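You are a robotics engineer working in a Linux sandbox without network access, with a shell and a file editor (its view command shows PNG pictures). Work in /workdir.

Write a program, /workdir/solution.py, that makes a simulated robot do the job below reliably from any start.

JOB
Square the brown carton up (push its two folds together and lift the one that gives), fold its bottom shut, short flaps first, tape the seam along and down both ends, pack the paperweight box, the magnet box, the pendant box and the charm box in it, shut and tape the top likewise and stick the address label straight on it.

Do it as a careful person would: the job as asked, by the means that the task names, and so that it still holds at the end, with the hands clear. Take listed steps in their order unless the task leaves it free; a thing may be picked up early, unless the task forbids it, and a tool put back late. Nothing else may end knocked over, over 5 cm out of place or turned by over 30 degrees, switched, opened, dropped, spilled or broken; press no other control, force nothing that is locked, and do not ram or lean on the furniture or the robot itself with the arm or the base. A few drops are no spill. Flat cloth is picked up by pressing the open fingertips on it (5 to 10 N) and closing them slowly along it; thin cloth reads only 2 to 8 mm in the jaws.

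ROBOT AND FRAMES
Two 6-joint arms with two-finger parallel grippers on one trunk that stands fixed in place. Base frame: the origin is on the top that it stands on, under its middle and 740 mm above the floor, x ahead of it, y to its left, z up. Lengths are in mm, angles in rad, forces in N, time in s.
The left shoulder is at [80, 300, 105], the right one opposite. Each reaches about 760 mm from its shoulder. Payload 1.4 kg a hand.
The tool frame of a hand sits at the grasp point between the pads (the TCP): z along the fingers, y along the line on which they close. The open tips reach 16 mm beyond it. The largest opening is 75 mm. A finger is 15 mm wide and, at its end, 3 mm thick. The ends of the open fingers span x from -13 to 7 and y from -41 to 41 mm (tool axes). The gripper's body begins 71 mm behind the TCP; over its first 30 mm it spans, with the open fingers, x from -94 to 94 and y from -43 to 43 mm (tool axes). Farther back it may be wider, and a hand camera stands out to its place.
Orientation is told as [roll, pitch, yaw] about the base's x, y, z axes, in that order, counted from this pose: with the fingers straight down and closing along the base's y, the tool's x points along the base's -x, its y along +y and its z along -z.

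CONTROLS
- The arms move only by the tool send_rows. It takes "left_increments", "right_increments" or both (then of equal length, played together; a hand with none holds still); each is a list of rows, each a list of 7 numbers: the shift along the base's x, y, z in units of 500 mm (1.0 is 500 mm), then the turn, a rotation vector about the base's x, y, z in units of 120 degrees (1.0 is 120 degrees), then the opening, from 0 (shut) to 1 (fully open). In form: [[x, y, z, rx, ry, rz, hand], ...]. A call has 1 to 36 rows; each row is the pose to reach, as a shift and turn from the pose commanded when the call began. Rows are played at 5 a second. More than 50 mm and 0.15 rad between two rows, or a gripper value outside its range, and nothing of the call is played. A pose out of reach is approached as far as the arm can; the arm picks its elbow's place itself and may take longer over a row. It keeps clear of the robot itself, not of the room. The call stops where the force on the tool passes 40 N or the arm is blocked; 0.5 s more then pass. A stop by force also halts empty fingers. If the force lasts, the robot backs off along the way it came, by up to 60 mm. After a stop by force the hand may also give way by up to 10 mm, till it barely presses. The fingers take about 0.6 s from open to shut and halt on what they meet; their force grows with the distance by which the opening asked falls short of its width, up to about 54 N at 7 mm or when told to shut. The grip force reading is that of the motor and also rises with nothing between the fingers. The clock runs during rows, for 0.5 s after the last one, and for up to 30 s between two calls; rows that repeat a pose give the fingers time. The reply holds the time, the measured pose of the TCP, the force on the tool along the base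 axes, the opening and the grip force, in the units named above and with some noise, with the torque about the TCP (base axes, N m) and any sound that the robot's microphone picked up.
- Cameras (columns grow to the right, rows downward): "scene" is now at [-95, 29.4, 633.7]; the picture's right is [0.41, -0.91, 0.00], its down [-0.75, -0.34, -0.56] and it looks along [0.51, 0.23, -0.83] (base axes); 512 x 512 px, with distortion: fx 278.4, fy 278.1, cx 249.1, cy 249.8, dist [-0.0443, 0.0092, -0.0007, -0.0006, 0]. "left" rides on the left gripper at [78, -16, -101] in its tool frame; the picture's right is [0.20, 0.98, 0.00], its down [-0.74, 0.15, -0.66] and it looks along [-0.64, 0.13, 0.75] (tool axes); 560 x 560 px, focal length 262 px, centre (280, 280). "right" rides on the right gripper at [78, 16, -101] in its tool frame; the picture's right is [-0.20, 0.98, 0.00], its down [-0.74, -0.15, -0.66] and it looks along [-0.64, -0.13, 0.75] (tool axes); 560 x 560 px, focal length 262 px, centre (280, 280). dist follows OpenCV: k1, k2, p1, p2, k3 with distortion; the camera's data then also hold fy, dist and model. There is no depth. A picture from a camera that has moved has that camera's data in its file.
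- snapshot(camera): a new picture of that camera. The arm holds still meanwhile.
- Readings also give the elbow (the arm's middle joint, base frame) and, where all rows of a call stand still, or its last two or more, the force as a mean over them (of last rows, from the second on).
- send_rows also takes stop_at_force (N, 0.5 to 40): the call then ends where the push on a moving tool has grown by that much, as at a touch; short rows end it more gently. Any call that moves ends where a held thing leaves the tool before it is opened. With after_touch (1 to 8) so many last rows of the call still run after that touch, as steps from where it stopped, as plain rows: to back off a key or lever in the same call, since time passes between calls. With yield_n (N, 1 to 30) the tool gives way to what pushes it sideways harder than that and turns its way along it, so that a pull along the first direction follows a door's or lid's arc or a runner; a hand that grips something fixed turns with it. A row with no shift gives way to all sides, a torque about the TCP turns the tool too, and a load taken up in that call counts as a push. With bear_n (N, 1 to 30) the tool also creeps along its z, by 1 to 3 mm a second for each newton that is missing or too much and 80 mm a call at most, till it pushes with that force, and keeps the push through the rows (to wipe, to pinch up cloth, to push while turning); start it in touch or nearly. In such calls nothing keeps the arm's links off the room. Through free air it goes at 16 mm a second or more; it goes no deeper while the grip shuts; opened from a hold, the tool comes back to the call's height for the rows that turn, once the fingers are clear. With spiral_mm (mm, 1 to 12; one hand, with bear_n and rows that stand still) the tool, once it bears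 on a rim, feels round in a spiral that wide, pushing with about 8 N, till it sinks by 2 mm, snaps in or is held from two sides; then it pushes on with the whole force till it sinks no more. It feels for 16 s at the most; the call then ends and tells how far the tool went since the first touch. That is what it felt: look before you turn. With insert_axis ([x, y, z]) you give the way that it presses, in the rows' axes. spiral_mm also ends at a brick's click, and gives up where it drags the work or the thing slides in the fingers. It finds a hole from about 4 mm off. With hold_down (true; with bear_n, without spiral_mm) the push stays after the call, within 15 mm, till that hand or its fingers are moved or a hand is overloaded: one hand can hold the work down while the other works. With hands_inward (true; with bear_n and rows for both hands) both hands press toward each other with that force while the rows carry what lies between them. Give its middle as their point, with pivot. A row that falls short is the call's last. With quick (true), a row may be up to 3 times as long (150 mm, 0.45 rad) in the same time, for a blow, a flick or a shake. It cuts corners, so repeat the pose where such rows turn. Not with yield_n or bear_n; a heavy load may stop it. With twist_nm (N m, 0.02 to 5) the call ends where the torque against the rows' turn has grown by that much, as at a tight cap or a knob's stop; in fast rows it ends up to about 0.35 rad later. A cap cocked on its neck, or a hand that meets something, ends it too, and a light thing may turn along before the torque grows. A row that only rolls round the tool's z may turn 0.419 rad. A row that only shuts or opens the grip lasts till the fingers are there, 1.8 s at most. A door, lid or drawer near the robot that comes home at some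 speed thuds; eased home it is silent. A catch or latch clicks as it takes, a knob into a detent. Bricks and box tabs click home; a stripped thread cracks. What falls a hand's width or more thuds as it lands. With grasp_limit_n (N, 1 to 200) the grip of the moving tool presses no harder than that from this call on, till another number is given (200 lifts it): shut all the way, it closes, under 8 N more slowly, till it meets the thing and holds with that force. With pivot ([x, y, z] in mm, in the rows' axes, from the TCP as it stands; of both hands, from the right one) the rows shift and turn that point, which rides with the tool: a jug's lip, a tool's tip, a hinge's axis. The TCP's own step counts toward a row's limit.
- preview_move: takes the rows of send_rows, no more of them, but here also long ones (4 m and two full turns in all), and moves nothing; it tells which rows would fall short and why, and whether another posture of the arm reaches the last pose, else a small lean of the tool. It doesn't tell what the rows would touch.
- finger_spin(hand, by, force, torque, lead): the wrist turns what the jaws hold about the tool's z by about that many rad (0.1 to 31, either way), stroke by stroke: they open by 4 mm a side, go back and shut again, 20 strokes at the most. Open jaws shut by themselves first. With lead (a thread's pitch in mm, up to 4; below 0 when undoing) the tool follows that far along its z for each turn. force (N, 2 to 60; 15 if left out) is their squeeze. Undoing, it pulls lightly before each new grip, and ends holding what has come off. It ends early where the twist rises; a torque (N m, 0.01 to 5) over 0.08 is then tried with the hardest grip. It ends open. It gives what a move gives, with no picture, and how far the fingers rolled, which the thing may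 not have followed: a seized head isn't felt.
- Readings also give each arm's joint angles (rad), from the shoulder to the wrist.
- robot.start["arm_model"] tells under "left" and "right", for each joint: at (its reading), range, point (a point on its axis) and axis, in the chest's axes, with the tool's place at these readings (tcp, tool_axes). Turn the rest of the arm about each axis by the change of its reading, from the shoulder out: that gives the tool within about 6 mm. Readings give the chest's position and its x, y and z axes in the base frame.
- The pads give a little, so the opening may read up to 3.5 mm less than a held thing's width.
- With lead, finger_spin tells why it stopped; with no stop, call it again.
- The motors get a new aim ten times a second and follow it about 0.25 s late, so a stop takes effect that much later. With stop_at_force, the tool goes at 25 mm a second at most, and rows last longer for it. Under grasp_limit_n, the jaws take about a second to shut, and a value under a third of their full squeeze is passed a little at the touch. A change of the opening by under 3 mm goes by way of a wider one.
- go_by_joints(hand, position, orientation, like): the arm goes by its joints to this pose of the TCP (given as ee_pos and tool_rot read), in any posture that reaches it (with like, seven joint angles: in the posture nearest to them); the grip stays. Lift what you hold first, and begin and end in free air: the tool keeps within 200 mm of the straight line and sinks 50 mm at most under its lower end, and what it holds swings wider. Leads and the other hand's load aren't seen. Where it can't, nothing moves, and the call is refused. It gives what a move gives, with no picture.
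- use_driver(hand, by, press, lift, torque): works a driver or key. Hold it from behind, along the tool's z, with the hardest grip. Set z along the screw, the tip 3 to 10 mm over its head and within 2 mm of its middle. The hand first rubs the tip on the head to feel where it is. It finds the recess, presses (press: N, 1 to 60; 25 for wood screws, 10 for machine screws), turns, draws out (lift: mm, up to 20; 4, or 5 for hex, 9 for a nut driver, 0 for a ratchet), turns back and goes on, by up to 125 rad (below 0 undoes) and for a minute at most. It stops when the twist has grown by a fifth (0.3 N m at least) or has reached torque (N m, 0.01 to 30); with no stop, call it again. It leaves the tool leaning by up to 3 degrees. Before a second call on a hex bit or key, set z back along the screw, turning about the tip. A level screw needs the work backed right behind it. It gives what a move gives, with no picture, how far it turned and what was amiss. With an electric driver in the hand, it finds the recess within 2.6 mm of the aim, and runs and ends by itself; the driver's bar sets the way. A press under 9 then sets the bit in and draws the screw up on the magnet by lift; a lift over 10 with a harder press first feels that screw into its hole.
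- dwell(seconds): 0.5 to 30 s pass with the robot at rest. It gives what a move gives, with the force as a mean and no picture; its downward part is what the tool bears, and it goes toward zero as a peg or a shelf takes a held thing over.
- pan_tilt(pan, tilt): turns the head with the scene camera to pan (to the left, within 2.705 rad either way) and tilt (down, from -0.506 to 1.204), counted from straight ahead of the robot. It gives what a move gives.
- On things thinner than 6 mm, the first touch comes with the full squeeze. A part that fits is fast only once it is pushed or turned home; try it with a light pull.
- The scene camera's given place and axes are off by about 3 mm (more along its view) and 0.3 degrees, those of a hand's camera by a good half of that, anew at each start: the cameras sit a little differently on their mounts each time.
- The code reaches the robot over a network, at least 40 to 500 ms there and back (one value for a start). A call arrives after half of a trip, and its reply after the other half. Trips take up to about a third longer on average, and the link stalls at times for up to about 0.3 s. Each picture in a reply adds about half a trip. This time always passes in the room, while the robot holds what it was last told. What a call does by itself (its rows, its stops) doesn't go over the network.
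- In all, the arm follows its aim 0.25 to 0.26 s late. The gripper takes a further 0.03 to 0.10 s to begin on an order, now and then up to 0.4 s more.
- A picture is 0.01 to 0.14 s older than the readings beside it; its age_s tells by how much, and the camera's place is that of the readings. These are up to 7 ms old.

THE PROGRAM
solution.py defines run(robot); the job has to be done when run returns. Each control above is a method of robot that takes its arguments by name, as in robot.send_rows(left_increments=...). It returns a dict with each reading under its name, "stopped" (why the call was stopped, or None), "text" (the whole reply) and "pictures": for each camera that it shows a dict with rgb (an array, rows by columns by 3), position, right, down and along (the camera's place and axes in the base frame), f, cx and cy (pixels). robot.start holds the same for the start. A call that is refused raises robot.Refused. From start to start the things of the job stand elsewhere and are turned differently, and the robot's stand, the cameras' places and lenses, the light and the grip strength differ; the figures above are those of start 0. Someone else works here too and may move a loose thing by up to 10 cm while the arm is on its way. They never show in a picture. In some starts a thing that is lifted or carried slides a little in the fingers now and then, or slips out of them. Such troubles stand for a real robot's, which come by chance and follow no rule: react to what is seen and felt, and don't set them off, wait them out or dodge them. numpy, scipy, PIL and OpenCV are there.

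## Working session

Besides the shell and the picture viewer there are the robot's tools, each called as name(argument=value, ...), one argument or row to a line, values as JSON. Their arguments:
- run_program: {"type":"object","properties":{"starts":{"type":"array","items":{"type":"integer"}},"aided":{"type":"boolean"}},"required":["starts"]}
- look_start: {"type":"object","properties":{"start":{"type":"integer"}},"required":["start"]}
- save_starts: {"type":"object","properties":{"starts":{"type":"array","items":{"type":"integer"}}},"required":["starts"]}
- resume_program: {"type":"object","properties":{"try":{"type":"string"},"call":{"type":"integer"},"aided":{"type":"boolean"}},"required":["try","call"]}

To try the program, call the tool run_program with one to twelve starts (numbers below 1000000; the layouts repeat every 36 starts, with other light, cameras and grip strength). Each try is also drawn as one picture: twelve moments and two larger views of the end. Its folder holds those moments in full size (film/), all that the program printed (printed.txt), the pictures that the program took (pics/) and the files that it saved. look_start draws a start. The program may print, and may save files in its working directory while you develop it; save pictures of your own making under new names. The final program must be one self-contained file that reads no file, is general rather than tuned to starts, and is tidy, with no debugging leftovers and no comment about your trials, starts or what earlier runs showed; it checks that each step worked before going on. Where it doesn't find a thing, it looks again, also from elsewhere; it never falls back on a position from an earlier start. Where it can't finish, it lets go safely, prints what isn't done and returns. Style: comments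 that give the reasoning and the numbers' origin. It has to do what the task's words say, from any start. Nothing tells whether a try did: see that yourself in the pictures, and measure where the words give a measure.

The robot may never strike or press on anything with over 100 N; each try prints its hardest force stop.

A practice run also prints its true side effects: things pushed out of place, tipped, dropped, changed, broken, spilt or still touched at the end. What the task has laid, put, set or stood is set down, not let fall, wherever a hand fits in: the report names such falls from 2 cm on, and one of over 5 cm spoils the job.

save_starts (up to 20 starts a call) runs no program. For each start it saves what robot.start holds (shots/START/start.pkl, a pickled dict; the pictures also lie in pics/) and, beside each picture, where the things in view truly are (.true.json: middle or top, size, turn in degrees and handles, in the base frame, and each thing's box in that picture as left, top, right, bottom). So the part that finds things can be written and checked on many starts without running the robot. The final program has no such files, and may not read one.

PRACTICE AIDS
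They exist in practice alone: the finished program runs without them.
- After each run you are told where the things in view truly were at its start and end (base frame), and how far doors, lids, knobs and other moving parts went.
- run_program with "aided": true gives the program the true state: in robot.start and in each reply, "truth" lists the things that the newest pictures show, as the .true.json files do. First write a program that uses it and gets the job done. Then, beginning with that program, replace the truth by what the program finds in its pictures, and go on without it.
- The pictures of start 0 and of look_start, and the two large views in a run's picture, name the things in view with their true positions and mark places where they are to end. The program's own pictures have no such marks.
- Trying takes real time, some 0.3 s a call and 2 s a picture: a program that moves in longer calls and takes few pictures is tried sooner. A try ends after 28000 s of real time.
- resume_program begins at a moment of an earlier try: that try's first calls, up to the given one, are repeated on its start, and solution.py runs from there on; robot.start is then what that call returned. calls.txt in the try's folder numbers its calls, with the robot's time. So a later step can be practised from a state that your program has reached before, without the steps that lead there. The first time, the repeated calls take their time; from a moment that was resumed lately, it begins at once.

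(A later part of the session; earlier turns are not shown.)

```bash
cd /workdir && ls && cat src/a_core.py
```

```text
dev
pics
runs
shots
solution.py
src
start0
tab.py
import numpy as np
import cv2
from scipy import ndimage, optimize
from scipy.spatial.transform import Rotation

# ---------------------------------------------------------------- geometry (mm, rad, N)

HANDS = ('left', 'right')
X, Y, UP = np.eye(3)
DEG = np.pi / 180
POINTING_DOWN = np.diag([-1., 1., -1.])     # the tool's axes at roll = pitch = yaw = 0


class Trouble(Exception):
    """A step didn't work."""


def vec(*a):
    return np.array(a, float)


def norm(v):
    return float(np.linalg.norm(v))


def unit(v):
    return np.asarray(v, float) / norm(v)


def heading(a):
    return vec(np.cos(a), np.sin(a), 0)


def angle_of(v):
    return float(np.arctan2(v[1], v[0]))


def wrap(a, period=2 * np.pi):
    return (a + period / 2) % period - period / 2


def turn(v):
    """Rotation matrix of a rotation vector."""
    return cv2.Rodrigues(np.asarray(v, float))[0]


def turn_of(R):
    return Rotation.from_matrix(R).as_rotvec()


def frame(z, x):
    """Axes with this z, and with x as near to the given one as can be."""
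    z = unit(z)
    x = unit(x - z * (z @ x))
    return np.column_stack([x, np.cross(z, x), z])


def down(yaw, lean=0., toward=None):
    """Fingers down and closing across yaw, the tips leaning out toward a heading (yaw unless given)."""
    toward = yaw if toward is None else toward
    return turn(-lean * heading(toward + np.pi / 2)) @ turn(yaw * UP) @ POINTING_DOWN


# ---------------------------------------------------------------- the arms

# Link lengths and joint ranges are those of robot.start["arm_model"], with both arms in one sign convention.
BASE = {'left': vec(60, 300, 105), 'right': vec(60, -300, 105)}
UPPER_ARM, FOREARM, FOREARM_BEND, WRIST = 264., 252.2, 0.2402, 74.
TCP_FROM_WRIST = vec(44, 0, 166.2)
LOW = vec(-2.583, -1.536, 0.035, -1.536, -1.536, -2.059)
HIGH = vec(2.583, 2.059, 3.054, 1.536, 1.536, 2.059)
STIFFNESS = vec(80, 80, 80, 10, 10, 10) * 1000      # N mm per rad: joint lag against the torque read
TIP = vec(0, 0, 16)                                 # the fingertips in the tool frame


def chain(hand, q):
    """TCP, tool axes, and a point on and the axis of each joint."""
    A = turn(q[0] * UP)
    shoulder = BASE[hand] + 20 * A[:, 0]
    elbow = shoulder + A @ turn(q[1] * Y) @ UP * UPPER_ARM
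    pitch = elbow + A @ turn((q[1] + q[2] - FOREARM_BEND) * Y) @ UP * FOREARM
    H = A @ turn((q[1] + q[2] + q[3]) * Y)
    wrist = pitch + WRIST * H[:, 2]
    R = H @ turn(q[4] * X) @ turn(q[5] * UP)
    points = np.array([BASE[hand], shoulder, elbow, pitch, wrist, wrist])
    axes = np.array([UP, A[:, 1], A[:, 1], A[:, 1], H[:, 0], R[:, 2]])
    return wrist + R @ TCP_FROM_WRIST, R, points, axes


def joints_for(hand, p, R):
    """The joint angles for a pose, and how far they are from the ends of their ranges (below 0: out of reach)."""
    d = p - R @ TCP_FROM_WRIST - BASE[hand]
    yaw = angle_of(d)
    M = turn(-yaw * UP) @ R
    pitch = (np.arctan2(M[0, 2], M[2, 2]) + np.pi / 4) % (2 * np.pi) - np.pi / 4
    out, up = np.hypot(d[0], d[1]) - 20 - WRIST * np.sin(pitch), d[2] - WRIST * np.cos(pitch)
    reach = np.hypot(out, up)
    bend = np.arccos(np.clip((reach ** 2 - UPPER_ARM ** 2 - FOREARM ** 2) / (2 * UPPER_ARM * FOREARM), -1, 1))
    shoulder = np.arctan2(out, up) - np.arctan2(FOREARM * np.sin(bend), UPPER_ARM + FOREARM * np.cos(bend))
    elbow = bend + FOREARM_BEND
    q = vec(yaw, shoulder, elbow, pitch - shoulder - elbow, np.arcsin(np.clip(-M[1, 2], -1, 1)),
            np.arctan2(M[1, 0], M[1, 1]))
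    return q, min((q - LOW).min(), (HIGH - q).min(), (UPPER_ARM + FOREARM - reach) / 100)


def torques(hand, q, force, at):
    """Joint torques with which the arm pushes with force at a point of the tool."""
    p, R, points, axes = chain(hand, q)
    return np.cross(axes, p + R @ at - points) @ force


def bearing(hand, p):
    return angle_of(p - BASE[hand])


class Aim:
    """Where a point of the tool (the fingertips unless given) is to be, the tool's axes, the opening in mm (None:
    as it is) and the force with which that point is to push there."""

    def __init__(self, p, R, gap=None, push=(0, 0, 0), at=TIP):
        self.p, self.R, self.gap, self.push, self.at = np.array(p, float), R, gap, np.array(push, float), at

    def but(self, shift=0., **changes):
        a = Aim(self.p + shift, self.R, self.gap, self.push, self.at)
        a.__dict__.update(changes)
        return a

    def back(self, by):
        """The same, drawn back along the fingers and not pushing."""
        return self.but(-by * self.R[:, 2], push=np.zeros(3))


class Arms:
    """Moves both arms. The joints are springs of known stiffness, so a force is had by commanding the joints
    beyond the pose by torque / stiffness, and a surface is felt by how far the tool stays behind."""

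    def __init__(self, robot):
        self.robot, self.reply = robot, robot.start
        self.aim = {h: Aim(self.point(h), self.axes(h), 75.) for h in HANDS}
        self.sent = {h: joints_for(h, self.point(h, 0 * X), self.axes(h))[0] for h in HANDS}
        self.load = dict.fromkeys(HANDS)            # weight of a held tool and where in the tool frame it acts

    def call(self, name, **arguments):
        self.reply = getattr(self.robot, name)(**arguments)
        return self.reply

    def picture(self, camera):
        return self.robot.snapshot(camera=camera)['pictures'][camera]

    def axes(self, hand):
        return Rotation.from_euler('xyz', self.reply[hand + '_tool_rot']).as_matrix() @ POINTING_DOWN

    def point(self, hand, at=TIP):
        return np.array(self.reply[hand + '_ee_pos']) + self.axes(hand) @ at

    def gap(self, hand):
        return self.reply[hand + '_gripper_width']

    def force(self, hand):
        return np.array(self.reply[hand + '_ft_force'])

    def command(self, hand, aim):
        q, margin = joints_for(hand, aim.p - aim.R @ aim.at, aim.R)
        if margin < -0.1:
            raise Trouble(f'the {hand} hand cannot reach {aim.p.round()} {q.round(2)}')
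        torque = torques(hand, q, aim.push, aim.at)
        if self.load[hand]:
            torque = torque + torques(hand, q, self.load[hand][0] * UP, self.load[hand][1])
        return np.clip(q + torque / STIFFNESS, LOW + .02, HIGH - .02)

    def between(self, hand, start, q0, end, t, by_joints):
        if by_joints:
            return q0 + t * (self.command(hand, end) - q0)
        p0 = start.p + start.R @ (end.at - start.at)
        R = turn(t * turn_of(end.R @ start.R.T)) @ start.R
        return self.command(hand, Aim(p0 + t * (end.p - p0), R, None, start.push + t * (end.push - start.push), end.at))

    def move(self, left=None, right=None, speed=150., spin=.65, by_joints=False, rest=0):
        """Takes each hand through an aim or a list of aims; the two lists are kept in step. Speeds are per
        second; rest is a number of rows for which the last pose is kept."""
        ways = {h: w if isinstance(w, list) else [w] for h, w in zip(HANDS, (left, right)) if w is not None}
        rows, last = {h: [] for h in ways}, dict(self.sent)
        for i in range(max(map(len, ways.values()))):
            ends = {h: w[min(i, len(w) - 1)] for h, w in ways.items()}
            ends = {h: a if a.gap is not None else a.but(gap=self.aim[h].gap) for h, a in ends.items()}
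            count = 1
            while True:
                part = {h: [self.between(h, self.aim[h], last[h], ends[h], (k + 1) / count, by_joints)
                            for k in range(count)] for h in ways}
                over = max(self.excess(h, [last[h]] + part[h], speed, spin) for h in ways)
                if over <= 1:
                    break
                if count > 150:
                    raise Trouble('the way to a pose passes a twist of the wrist')
                count = max(count + 1, int(np.ceil(count * over)))
            for h in ways:
                gaps = np.linspace(self.aim[h].gap, ends[h].gap, count + 1)[1:]
                rows[h] += zip(part[h], gaps)
                self.aim[h], last[h] = ends[h], part[h][-1]
        self.play({h: r + r[-1:] * rest for h, r in rows.items()})

    @staticmethod
    def excess(hand, qs, speed, spin):
        """The longest of these rows, in parts of what is allowed (five rows a second, 50 mm and 0.15 rad at most)."""
        poses = [chain(hand, q)[:2] for q in qs]
        return max(max(norm(b[0] - a[0]) / min(speed / 5, 49), norm(turn_of(b[1] @ a[1].T)) / min(spin / 5, .148))
                   for a, b in zip(poses, poses[1:]))

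    def play(self, rows):
        for first in range(0, len(next(iter(rows.values()))), 36):
            arguments = {}
            for h, r in rows.items():
                p0, R0 = chain(h, self.sent[h])[:2]
                arguments[h + '_increments'] = [
                    [*((p - p0) / 500).tolist(), *(turn_of(R @ R0.T) / (120 * DEG)).tolist(), float(gap / 75)]
                    for (p, R, _, _), gap in ((chain(h, q), gap) for q, gap in r[first:first + 36])]
                self.sent[h] = r[first:first + 36][-1][0]
            reply = self.call('send_rows', **arguments)
            if reply['stopped'] or 'out of reach' in reply['text']:
                why = reply['stopped'] or next(s for s in reply['text'].split('\n') if 'out of reach' in s)
                for h in rows:
                    self.relax(h)
                raise Trouble(f'a move ended early ({why})')

    def relax(self, hand):
        """After a call that ended early, makes the commanded pose a known one again: where the hand is."""
        self.aim[hand] = Aim(self.point(hand), self.axes(hand), self.aim[hand].gap)
        self.sent[hand] = self.command(hand, self.aim[hand])
        p, R = chain(hand, self.sent[hand])[:2]
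        try:
            self.call('go_by_joints', hand=hand, position=p.tolist(),
                      orientation=Rotation.from_matrix(R @ POINTING_DOWN).as_euler('xyz').tolist())
        except self.robot.Refused:
            self.sent[hand] = joints_for(hand, self.point(hand, 0 * X), self.axes(hand))[0]

    def grip(self, hand, gap):
        self.move(**{hand: self.aim[hand].but(gap=gap)}, rest=3)
```

```bash
cd /workdir && cat dev/dv.py dev/ex1.py dev/ex2.py && cat solution.py && cat dev/log
```

```text
"""dev harness: loads src/*.py into this namespace; checkpoints, truth"""
import glob,pickle,sys,os,time,traceback
for _f in sorted(glob.glob('/workdir/src/[a-z]_*.py')): exec(compile(open(_f).read(),_f,'exec'),globals())
np.set_printoptions(precision=1,suppress=True,linewidth=220)
class Spy:
    def __init__(s,robot,n=0,T=None):
        s._r=robot; s.start=robot.start; s.Refused=robot.Refused; s.n=n; s.T=T or {}; s.fresh={}; s.note(robot.start)
    def note(s,r):
        if r.get('pictures') or r is s.start:
            s.fresh={t['name'].replace('brown carton ',''):t for t in r.get('truth',[]) or []}; s.T.update(s.fresh)
    def __getattr__(s,name):
        def f(**kw):
            r=getattr(s._r,name)(**kw); s.n+=1; s.note(r)
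            ex=[l for l in r['text'].split('\n') if l and not l.startswith(('time','left_','right_','chest','head pan','left joints','right joints','stops so')) and 'changed by as much' not in l and name!='snapshot']
            if ex: print('  >>',s.n,' | '.join(ex)[:300])
            return r
        return f
def begin(robot,cls,resume=None):
    sys.stdout=open('log.txt','w',buffering=1)
    if resume:
        d=glob.glob(f'/workdir/runs/{int(resume[0]):03d}_*')[0]
        st=pickle.load(open(f'{d}/ck_{resume[1]}.pkl','rb'))
        spy=Spy(robot,st.pop('_n'),st.pop('_T')); b=cls.__new__(cls); b.__dict__.update(st); b.robot=spy
    else: b=cls(Spy(robot))
    return b
def ck(b,name):
    d={k:v for k,v in b.__dict__.items() if k!='robot' and not callable(v)}; d['_n']=b.robot.n; d['_T']=b.robot.T
    pickle.dump(d,open(f'ck_{name}.pkl','wb')); print('CHECKPOINT',name,'call',b.robot.n,'t',b.reply['time'])
def show(b,*hs,tag=''):
    for h in hs or HANDS:
        a=b.aim[h]; p=b.point(h,a.at)
        print(f' [{b.robot.n}] {tag} {h[0]} at',p,'off',p-a.p,turn_of(b.axes(h)@a.R.T)/DEG,'F',b.force(h),'gap',b.gap(h))
def snap(b,cam='scene'): return b.picture(cam)
def angles(b,tag='',cam='scene'):
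    snap(b,cam); T=b.robot.fresh
    c=T.get('brown carton',{})
    print('   ANG',tag,' '.join(''.join(x[0] for x in k.split()[:2])+f"={t['now']:.0f}" for k,t in sorted(T.items()) if 'now' in t),'| front',c.get('centre'),c.get('yaw'),c.get('tilt'),'inside',T.get('inside',{}).get('top'),T.get('inside',{}).get('yaw'))
def tr(b,*names,cam='scene'):
    if cam: snap(b,cam)
    for k,t in b.robot.fresh.items():
        if any(n in k for n in names): print('   ',k,{a:v for a,v in t.items() if a not in('name','box','size','moves','shut_open')})
def guard(f):
    def g(robot):
        try: f(robot)
        except Exception: traceback.print_exc(file=sys.stdout)
    return g
from dv import *
def flat(b):
    t=b.robot.fresh.get('brown carton') or b.robot.fresh['inside']; a=t['yaw']*DEG; u=heading(a); w=heading(a-np.pi/2)
    return vec(*t['top'][:2],0)-45.5*w if 'top' in t else vec(*t['centre'][:2],0),a,u,w
PARK={'left':Aim([230,470,200],down(.8,.6)),'right':Aim([230,-470,200],down(-.8,.6))}
def gun_aim(c,a): return Aim(vec(*c[:2],12)-40*heading(a)-18*heading(a+np.pi/2),down(a+np.pi),60)
def park_gun(b):
    g=b.robot.T['red tape gun']; A=gun_aim(g['centre'],g['yaw']*DEG); B=gun_aim([230,480],np.pi)
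    b.move(left=A.but(90*UP),by_joints=True); b.move(left=A,speed=100); b.grip('left',0)
    b.load['left']=(4.5,vec(45,0,0))
    b.move(left=[A.but(110*UP,gap=0),A.but(110*UP+130*X,gap=0),B.but(110*UP+110*X,gap=0),B.but(110*UP,gap=0)]); b.move(left=B.but(gap=0),speed=80)
    b.load['left']=None; b.grip('left',60); b.move(left=B.but(110*UP))
def drag(b,c1,a1):
    c,a,u,w=flat(b)
    def pose(c,a,z,f):
        u=heading(a); m=c+70*u
        return {h:Aim(m+s*100*u+z*UP,down(a-np.pi/2,.25,bearing(h,m)),70,-f*UP) for h,s in zip(HANDS,(1,-1))}
    b.move(**pose(c,a,80,0),by_joints=True); b.move(**pose(c,a,10,0),speed=100); b.move(**pose(c,a,10,5)); show(b)
    goal=pose(c1,a1,10,5); b.move(**goal,speed=80)
    for _ in range(2): b.move(**{h:b.aim[h].but((goal[h].p-b.point(h))*vec(1,1,0)) for h in HANDS},speed=80)
    show(b); b.move(**{h:goal[h].but(p=b.point(h),push=0*X) for h in HANDS}); b.move(**pose(c1,a1,70,0))
def pop(b,gap=7,lean=45):
    c,a,u,w=flat(b); A,B=c-100*u,c+240*u
    dirs={'left':a+np.pi+15*DEG,'right':a-25*DEG}; inw={'left':-u,'right':u}
    R={h:down(dirs[h]+(np.pi/2 if h=='left' else -np.pi/2),(lean if h=='left' else 42)*DEG,dirs[h]) for h in HANDS}
    aim={'left':Aim(B+14*u+4*UP,R['left'],gap),'right':Aim(A-14*u+2*UP,R['right'],0)}
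    b.move(**{h:aim[h].but(50*UP) for h in HANDS},by_joints=True)
    b.move(**{h:aim[h].but(push=-2*UP) for h in HANDS},speed=80); show(b)
    for h in HANDS: aim[h].p[2]=b.point(h)[2]
    for h in HANDS: aim[h].p=b.point(h)
    r=aim['right']; b.move(left=aim['left'].but(push=-2*UP),right=r.but(7*UP)); show(b,'right')
    b.move(right=r.but(10*u+4*UP),speed=40); show(b,'right')
    dz=r.p[2]+2-b.point('right')[2]
    b.move(right=r.but(50*u+(4+dz)*UP),speed=50); show(b)
    b.move(right=r.but(p=vec(*b.point('right')[:2],r.p[2]),push=2*u-3*UP)); show(b); angles(b)
    P={h:b.point(h) for h in HANDS}; d0=norm(P['left']-P['right']); print('d0',d0)
    def at(t,f,lift=0):
        t=t*DEG; pb=P['left']+140*((np.cos(t)-1)*u+np.sin(t)*UP)+lift*UP; d=unit(pb-P['right'])
        return dict(left=aim['left'].but(p=pb,push=-f*d),right=aim['right'].but(p=P['right'],push=f*d-1*UP))
    def theta(): return np.arccos(np.clip(((340-d0+norm(b.point('left')-b.point('right')))**2-200**2-140**2)/56000,-1,1))/DEG
    b.move(**at(0,10)); 
    for f in (12,16,20,24):
        b.move(**at(0,f,25),speed=100); print(f,'theta',theta()); show(b); angles(b)
        if theta()>25: break
    for t,f in ((30,14),(50,10),(70,8),(90,6)):
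        b.move(**at(t,f,4),speed=100); print(t,'theta',theta()); show(b); angles(b)
    b.P=P
def overbend(b,top=137):
    u=heading(92*DEG); L=b.aim['left']; hinge=vec(286,-163,2)+100*u; hinge[0]=b.point('left')[0]
    def at(t,gap,f,lean,inn=0):
        d=np.cos(t*DEG)*u+np.sin(t*DEG)*UP; dirn=angle_of(-u)+15*DEG
        R=down(dirn+np.pi/2,lean*DEG,dirn)
        return Aim(hinge+142*d+inn*R[:,2],R,gap,f)
    b.move(left=at(100,30,-5*UP-2*u,40,10),speed=60); show(b); angles(b)
    r=b.aim['right']; b.move(right=[r.but(-30*u+8*UP,push=0*X),r.but(-130*u+60*UP,push=0*X)],speed=150); show(b); angles(b)
    for t in (112,124,top):
        b.move(left=at(t,30,-4*UP-1.5*u,40-(t-100)*.4,7),speed=60); show(b,'left'); angles(b)
    b.move(left=[at(115,30,0*X,30,0),at(95,30,0*X,30,-20)],speed=60); show(b,'left'); angles(b)
    b.move(left=b.aim['left'].but(80*u+20*UP)); angles(b)
    b.call('dwell',seconds=10); angles(b)
from ex1 import *
from geo import *
def true_box(b,cam='scene',say=True):
    """centre, axes: ex right wall -> left wall, ey front -> back, ez toward top flaps"""
    snap(b,cam); T=b.robot.fresh; M=[];P=[]
    th=[T[k]['now'] if k!='back wall' else 180-T[k]['now'] for k in('left wall','right wall','back wall') if k in T][0]*DEG
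    s=71.5*vec(-np.cos(th),np.sin(th),0)
    PARTS={'brown carton':('centre',-s),'back wall':('centre',s),'left wall':('centre',101.5*X),'right wall':('centre',-101.5*X)}
    for e,z in(('top',UP),('bottom',-UP)):
        PARTS.update({f'front {e} flap':('pivot',-s+50*z),f'back {e} flap':('pivot',s+50*z),f'left {e} flap':('pivot',101.5*X+47*z),f'right {e} flap':('pivot',-101.5*X+47*z)})
    for k,(key,m) in PARTS.items():
        if k in T: M.append(m); P.append(T[k][key])
    M=np.array(M,float);P=np.array(P,float)
    R=Rotation.align_vectors(P-P.mean(0),M-M.mean(0))[0].as_matrix(); C=P.mean(0)-R@M.mean(0)
    if say: print('   BOX',C.round(),'ex',np.round(R[:,0]*100),'ez',np.round(R[:,2]*100),'th',round(th/DEG),' '.join(''.join(x[0] for x in k.split()[:2])+f"={t['now']:.0f}" for k,t in sorted(T.items()) if 'flap' in k and abs(t['now'])>2))
    return C,R
SQ={'left':down(-10*DEG,50*DEG,-70*DEG),'right':down(0,60*DEG,60*DEG)}
def tips(T,n,half,f,R=SQ): return {h:Aim(T+s*half*n,R[h],0,-s*f*n) for h,s in zip(HANDS,(1,-1))}
def take(b,T,n,half,f=5):
    b.move(**{h:a.but(90*UP) for h,a in tips(T,n,half+30,0).items()},by_joints=True,speed=220)
    b.move(**tips(T,n,half+15,0)); b.move(**tips(T,n,half,2),speed=60)
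    half=(b.point('left')-b.point('right'))@n/2
    b.move(**tips(T,n,half,f)); show(b); print('half',half); return half
def path(b,pts,half,f,speed=100):
    W=[tips(T,n,half,f) for T,n in pts]; b.move(**{h:[w[h] for w in W] for h in HANDS},speed=speed)
def let_go(b,T,n,half):
    b.move(**tips(T,n,half+30,0),speed=80)
def rep(b):
    C,R=true_box(b); print('    tips in box',*[((b.point(h)-C)@R).round() for h in HANDS],'F',*[b.force(h) for h in HANDS])
def rollA(b,f=6,bias=18):
    C,R=true_box(b); n=unit(R[:,0]*np.sign(R[1,0])*207+bias*UP); T=C-36*R[:,2]-28*UP
    half=take(b,T,n,104,f); rep(b)
    def N(rho): return unit(207*Y+bias*(turn(-rho*DEG*Y)@UP))
    path(b,[(vec(350,-120,T[2]+3),N(0))],half,f); rep(b)
    for x,z,rho in((350,100,22),(340,140,48),(325,160,80),(315,166,90)):
        path(b,[(vec(x,-120,z),N(rho))],half,f); rep(b)
    path(b,[(vec(315,-120,152),N(90))],half,f,60); rep(b)
    let_go(b,vec(315,-120,156),N(90),half); true_box(b)
def slide(b,to,z=135,f=4):
    C,R=true_box(b); n=R[:,0]*np.sign(R[1,0]); T=vec(C[0],C[1],z)+35*heading(angle_of(n)-np.pi/2); to=(to[0]+35,to[1])
    b.move(**tips(T,n,125,0)); b.move(**tips(T,n,104,2),speed=60); half=(b.point('left')-b.point('right'))@n/2
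    b.move(**tips(T,n,half,f)); path(b,[(vec(*to,z),Y)],half,f); rep(b); let_go(b,vec(*to,z),Y,half)
def shorts(b,top=115,hold=10,zh=47):
    C,R=true_box(b); n=R[:,0]*np.sign(R[1,0]); a=angle_of(n)-np.pi/2
    def at(phi,f=0,off=0,rho=48):
        W={}; p=phi*DEG
        for h,s in zip(HANDS,(1,-1)):
            out=s*np.cos(p)*n+np.sin(p)*UP; P=C+s*101.5*n+zh*UP+rho*(-s*np.sin(p)*n+np.cos(p)*UP)+(3+off)*out-(np.interp(phi,(0,90),(10,28)))*heading(a)
            inw=np.interp(phi,(0,90,135),(50,18,-3))*DEG; fw=np.interp(phi,(0,60,90,135),(35,20,8,0) if h=='right' else (0,0,0,0))*DEG
            z=unit(-UP-s*n*np.tan(inw)+heading(a)*np.tan(fw)); W[h]=leaned(h,Aim(P,frame(z,-heading(a)),0,-f*out))
        return W
    def go(*ws,**k): b.move(**{h:[w[h] for w in ws] for h in HANDS},**k)
    go(at(0,0,22),by_joints=True); go(at(0,0),at(20,2),at(45,2.5),speed=70); rep(b)
    go(at(70,2.5),at(90,2.5),speed=70); rep(b); show(b)
    go(at(top,2.5),speed=70); rep(b); show(b)
    b.call('dwell',seconds=hold); rep(b)
    go(at(100),at(85),at(60),speed=60); rep(b); go(at(30,0,30)); rep(b)
def leaned(h,a,want=.12):
    """lean the tool outward till the wrist pitch is in range"""
    for d in range(0,70,2):
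        R=turn(-d*DEG*heading(bearing(h,a.p)+np.pi/2))@a.R; q,m=joints_for(h,a.p-R@a.at,R)
        if HIGH[3]-q[3]>want and q[2]>.35: break
    return a.but(R=R)
def yaw_by_flap(b,to):
    C,R=true_box(b); n=R[:,0]*np.sign(R[1,0]); a=angle_of(n)-np.pi/2; C=C*vec(1,1,0)
    def at(C,a,g): return Aim(C+71.5*heading(a)+212*UP,down(a-np.pi/2,50*DEG),g)
    b.move(right=b.aim['right'].but(-70*Y+20*UP),left=b.aim['left'].but(60*UP+30*Y))
    b.move(left=at(C,a,60).back(70),by_joints=True); b.move(left=at(C,a,60),speed=100); b.grip('left',0); show(b,'left')
    b.move(left=[at(C+t*(vec(*to,0)-C),a+t*(np.pi/2-a),0) for t in(.25,.5,.75,1)]); rep(b); show(b,'left')
    b.grip('left',50); b.move(left=b.aim['left'].back(70)); rep(b)
def longs(b,top=95,f=3.5):
    C,R=true_box(b); n=R[:,1]*np.sign(R[1,1]); a=angle_of(n)-np.pi/2
    def at(phi,f=0,off=0,rho=48):
        W={}; p=phi*DEG
        for h,s in zip(HANDS,(1,-1)):
            out=s*np.cos(p)*n+np.sin(p)*UP; P=C+s*71.5*n+50*UP+rho*(-s*np.sin(p)*n+np.cos(p)*UP)+(3+off)*out
            inw=np.interp(phi,(0,90),(55,40))*DEG; fw=np.interp(phi,(0,90),(35,20) if h=='right' else (0,0))*DEG
            z=unit(-UP-s*n*np.tan(inw)+heading(a)*np.tan(fw)); W[h]=leaned(h,Aim(P,frame(z,-heading(a)),0,-f*out))
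        return W
    def go(*ws,**k): b.move(**{h:[w[h] for w in ws] for h in HANDS},**k)
    go(at(0,0,25),by_joints=True); go(at(0,0),at(15,f),speed=70); rep(b); go(at(40,f),speed=70); rep(b)
    go(at(70,f),at(top,f),speed=70); rep(b); show(b)
    go(at(85),at(60),speed=60); rep(b); go(at(30,0,30)); rep(b)
import sys; sys.path.insert(0,'/workdir/dev')
from ex2 import *
@guard
def run(robot):
    b=begin(robot,Arms,(34,'placed'))
    shorts(b,122,.5); shorts(b,122,.5); shorts(b,122,30)
#!/bin/bash
d=$(ls -d /workdir/runs/* | tail -1); echo $d $(date +%H:%M); cat $d/log.txt | cut -c1-${1:-200}
```

```bash
cd /workdir && cat dev/geo.py dev/mock.py dev/lastpics.py dev/cam.py dev/f4.py; ls runs | tail -20; ls runs/034_start13 runs/034_start13/*/ | head -60
```

```text
from dv import *
def balls(h,p,R,g=0.):
    """(n,4) spheres on hand+arm (without the last 30 mm of fingers), labels; p = TCP"""
    q,m=joints_for(h,p,R); _,_,pts,ax=chain(h,q); s0=-1 if h=='left' else 1
    L=[(x,s*y,z,r) for s in(1,-1) for x,y,z,r in((4,g/2+24,-58,2),(-86,g/2+12,-54,3),(-42,g/2+8,-30,3),(-40,g/2+24,-58,2),(4,40,-66,3),(-91,40,-66,3),(4,40,-90,3),(-91,40,-90,3),(4,g/2+13,-25,2))]
    L+=[(-44,0,-120,31),(-44,0,-166,33),(78,s0*16,-105,18),(30,s0*9,-115,6)]
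    L=np.array(L,float); P=p+L[:,:3]@R.T
    A=[(*(pts[4]-60*ax[4]),35),(*pts[3],40)]+[(*(pts[3]+t*(pts[2]-pts[3])),33) for t in(.25,.5,.75)]+[(*pts[2],48)]+[(*(pts[2]+t*(pts[1]-pts[2])),38) for t in(.25,.5,.75,1)]+[(*(BASE[h]-60*UP),45)]
    return np.vstack([np.c_[P,L[:,3]],A]),m,q
NH=22
def sd_box(B,C,R,lo,hi):
    l=(B[:,:3]-C)@R; d=np.maximum(lo-l,l-hi); return np.linalg.norm(np.maximum(d,0),axis=1)+np.minimum(d.max(1),0)-B[:,3]
def sd_table(B): return (B[:-1,2]-B[:-1,3]).min()
def sd_mast(B): return (np.hypot(B[:,0],B[:,1])-B[:,3]-np.where(B[:,2]<110,50,25)).min()
def sd_feeder(B): return sd_box(B[:-2],0*X,np.eye(3),vec(170,65,0),vec(400,380,76)).min()
def sd_pair(A,B): return (np.linalg.norm(A[:,None,:3]-B[None,:,:3],axis=2)-A[:,None,3]-B[None,:,3]).min()
"""dry run of solution.py with a perfectly tracking robot and frozen truth: catches reach/syntax errors"""
import sys,os,re; sys.path.insert(0,'/workdir/dev')
import dv; from dv import *
src=open('/workdir/solution.py').read()
class Fake:
    class Refused(Exception): pass
    def __init__(s):
        m=re.search(r"begin\(robot,\w+,\((\d+),'(\w+)'\)",src)
        st=pickle.load(open(glob.glob(f'/workdir/runs/{int(m[1]):03d}_*/ck_{m[2]}.pkl')[0],'rb'))
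        s.r=dict(st['reply']); s.truth=list(st['_T'].values()); s.pose={h:chain(h,st['sent'][h])[:2] for h in HANDS}; s.start=s.rep()
    def rep(s,**k): return dict(s.r,text='',stopped=None,truth=s.truth,**k)
    def set(s,h,p,R): s.pose[h]=p,R; s.r[h+'_ee_pos']=list(p); s.r[h+'_tool_rot']=Rotation.from_matrix(R@POINTING_DOWN).as_euler('xyz')
    def send_rows(s,**k):
        for h in HANDS:
            if h+'_increments' in k:
                r=np.array(k[h+'_increments'][-1]); p,R=s.pose[h]; s.set(h,p+500*r[:3],turn(r[3:6]*120*DEG)@R); s.r[h+'_gripper_width']=75*r[6]; n=len(k[h+'_increments'])
        s.r['time']+=n/5+.8; return s.rep()
    def snapshot(s,camera): return s.rep(pictures={camera:None})
    def __getattr__(s,n): return lambda **k:s.rep()
if len(sys.argv)>1:
    import ex2; D=eval('dict('+sys.argv[1]+')')
    def tb(b,**k):
        v=D.get(sys._getframe(1).f_code.co_name,list(D.values())[0]); return vec(*v[:3]),frame(-UP if v[2]>100 else UP,heading(v[3]*DEG))
    for m in list(sys.modules.values()):
        if getattr(m,'true_box',None): m.true_box=tb
os.makedirs('/tmp/mock',exist_ok=True); os.chdir('/tmp/mock'); g={}; exec(compile(src,'solution.py','exec'),g); g['run'](Fake())
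sys.stdout=sys.__stdout__; t=open('log.txt').read(); i=t.find('Traceback'); print('MOCK',t[i:][-700:] if i>=0 else 'ok '+t[-150:])
import sys,glob,os
sys.path.insert(0,'/workdir/dev')
from mont import mont
# usage: lastpics.py run# sel [kw]; sel: python slice or list over non-start pictures, optional cam=
a=sys.argv[1:]; d=sorted(glob.glob('/workdir/runs/*'))[-1] if a[0]=='-' else glob.glob(f'/workdir/runs/{int(a[0]):03d}_*')[0]
kw={k:v for k,v in (x.split('=') for x in a[2:])}; cam=kw.pop('cam','')
f=[x for x in sorted(glob.glob(d+f'/pics/*{cam}.png')) if not os.path.basename(x).startswith('000')]
sel=eval('f['+a[1]+']') if ':' in a[1] else [f[int(i)] for i in a[1].split(',')]
mont(sel,**{k:(v if k=='out' else eval(v)) for k,v in kw.items()}); print(len(f),[os.path.basename(x) for x in sel])
import json,numpy as np,cv2
from PIL import Image
def load(f):
    f=f.replace('.png','')
    c=json.load(open(f+'.json')); c['rgb']=np.array(Image.open(f+'.png').convert('RGB')); return c
def project(c,P):
    d=np.asarray(P,float)-np.array(c['position']); z=d@np.array(c['along'])
    x=d@np.array(c['right'])/z; y=d@np.array(c['down'])/z
    if 'dist' in c:
        k1,k2,p1,p2,k3=c['dist']; r=x*x+y*y; g=1+k1*r+k2*r*r+k3*r**3
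        x,y=x*g+2*p1*x*y+p2*(r+2*x*x),y*g+p1*(r+2*y*y)+2*p2*x*y
    u=np.stack([c['cx']+c['f']*x,c['cy']+c.get('fy',c['f'])*y],-1)
    u[z<=0]=-1e4
    return u
def rect(c,o,ex,ey,xr,yr,s=3,grid=10):
    xs=np.arange(xr[0],xr[1],1/s); ys=np.arange(yr[1],yr[0],-1/s)
    X,Y=np.meshgrid(xs,ys); P=np.array(o)+X[...,None]*np.array(ex)+Y[...,None]*np.array(ey)
    u=project(c,P).astype(np.float32)
    im=cv2.remap(c['rgb'],u[...,0],u[...,1],cv2.INTER_CUBIC)
    if grid:
        ov=im.copy()
        for x in np.arange(np.ceil(xr[0]/grid)*grid,xr[1],grid):
            i=int((x-xr[0])*s); cv2.line(ov,(i,0),(i,im.shape[0]),(0,0,255) if x%(5*grid)==0 else (0,200,200),1)
            if x%(5*grid)==0: cv2.putText(im,str(int(x)),(i+2,12),0,.45,(255,0,0),1); cv2.putText(ov,str(int(x)),(i+2,12),0,.45,(255,0,0),1)
        for y in np.arange(np.ceil(yr[0]/grid)*grid,yr[1],grid):
            i=int((yr[1]-y)*s); cv2.line(ov,(0,i),(im.shape[1],i),(0,0,255) if y%(5*grid)==0 else (0,200,200),1)
            if y%(5*grid)==0: cv2.putText(im,str(int(y)),(2,i-2),0,.45,(255,0,0),1); cv2.putText(ov,str(int(y)),(2,i-2),0,.45,(255,0,0),1)
        im=cv2.addWeighted(im,.7,ov,.3,0)
    return im
from geo import *
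import itertools
FL=vec(-90,0,-58); TP=vec(-8,0,16); MID=(FL+TP)/2
def flank(d,roll=0,pitch=0):
    """tool axes with the -x flank level and its tip toward heading d"""
    e=unit(TP-FL); n=np.cross(Y,e); n*=np.sign(n[2]); T=np.column_stack([e,n,np.cross(e,n)]); W=np.column_stack([heading(d),-UP,np.cross(heading(d),-UP)])
    return turn(roll*heading(d))@turn(pitch*heading(d+np.pi/2))@W@T.T
if __name__=='__main__':
 for z in (155,85):
  for xw,yw in((300,-100),(330,-50),(270,-150)):
   for h in HANDS:
    res=[]
    for d in range(-180,180,15):
      best=max((joints_for(h,vec(xw,yw,z)-flank(d*DEG,r*DEG)@MID,flank(d*DEG,r*DEG))[1],r) for r in(-30,-15,0,15,30))
      if best[0]>0: res.append(f'{d}:{best[0]:.2f}/{best[1]}')
    print(z,xw,yw,h,*res)
017_start13
018_start13
019_start13
020_start13
021_start13
022_start13
023_start13
024_start13
025_start13
026_start13
027_start13
028_start13
029_start13
030_start13
031_start13
032_start13
033_start13
034_start13
035_start13
036_start13
runs/034_start13:
calls.txt
ck_placed.pkl
ck_shorts.pkl
film
film.png
log.txt
pics
printed.txt
solution.py

runs/034_start13/film/:
00_108s.png
01_108s.png
02_109s.png
03_114s.png
04_116s.png
05_120s.png
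06_124s.png
07_134s.png
08_135s.png
09_137s.png
10_138s.png
11_139s.png

runs/034_start13/pics/:
101_scene.json
101_scene.png
102_scene.json
102_scene.png
107_scene.json
107_scene.png
109_scene.json
109_scene.png
112_scene.json
112_scene.png
114_scene.json
114_scene.png
116_scene.json
116_scene.png
119_scene.json
119_scene.png
121_scene.json
121_scene.png
123_scene.json
123_scene.png
```

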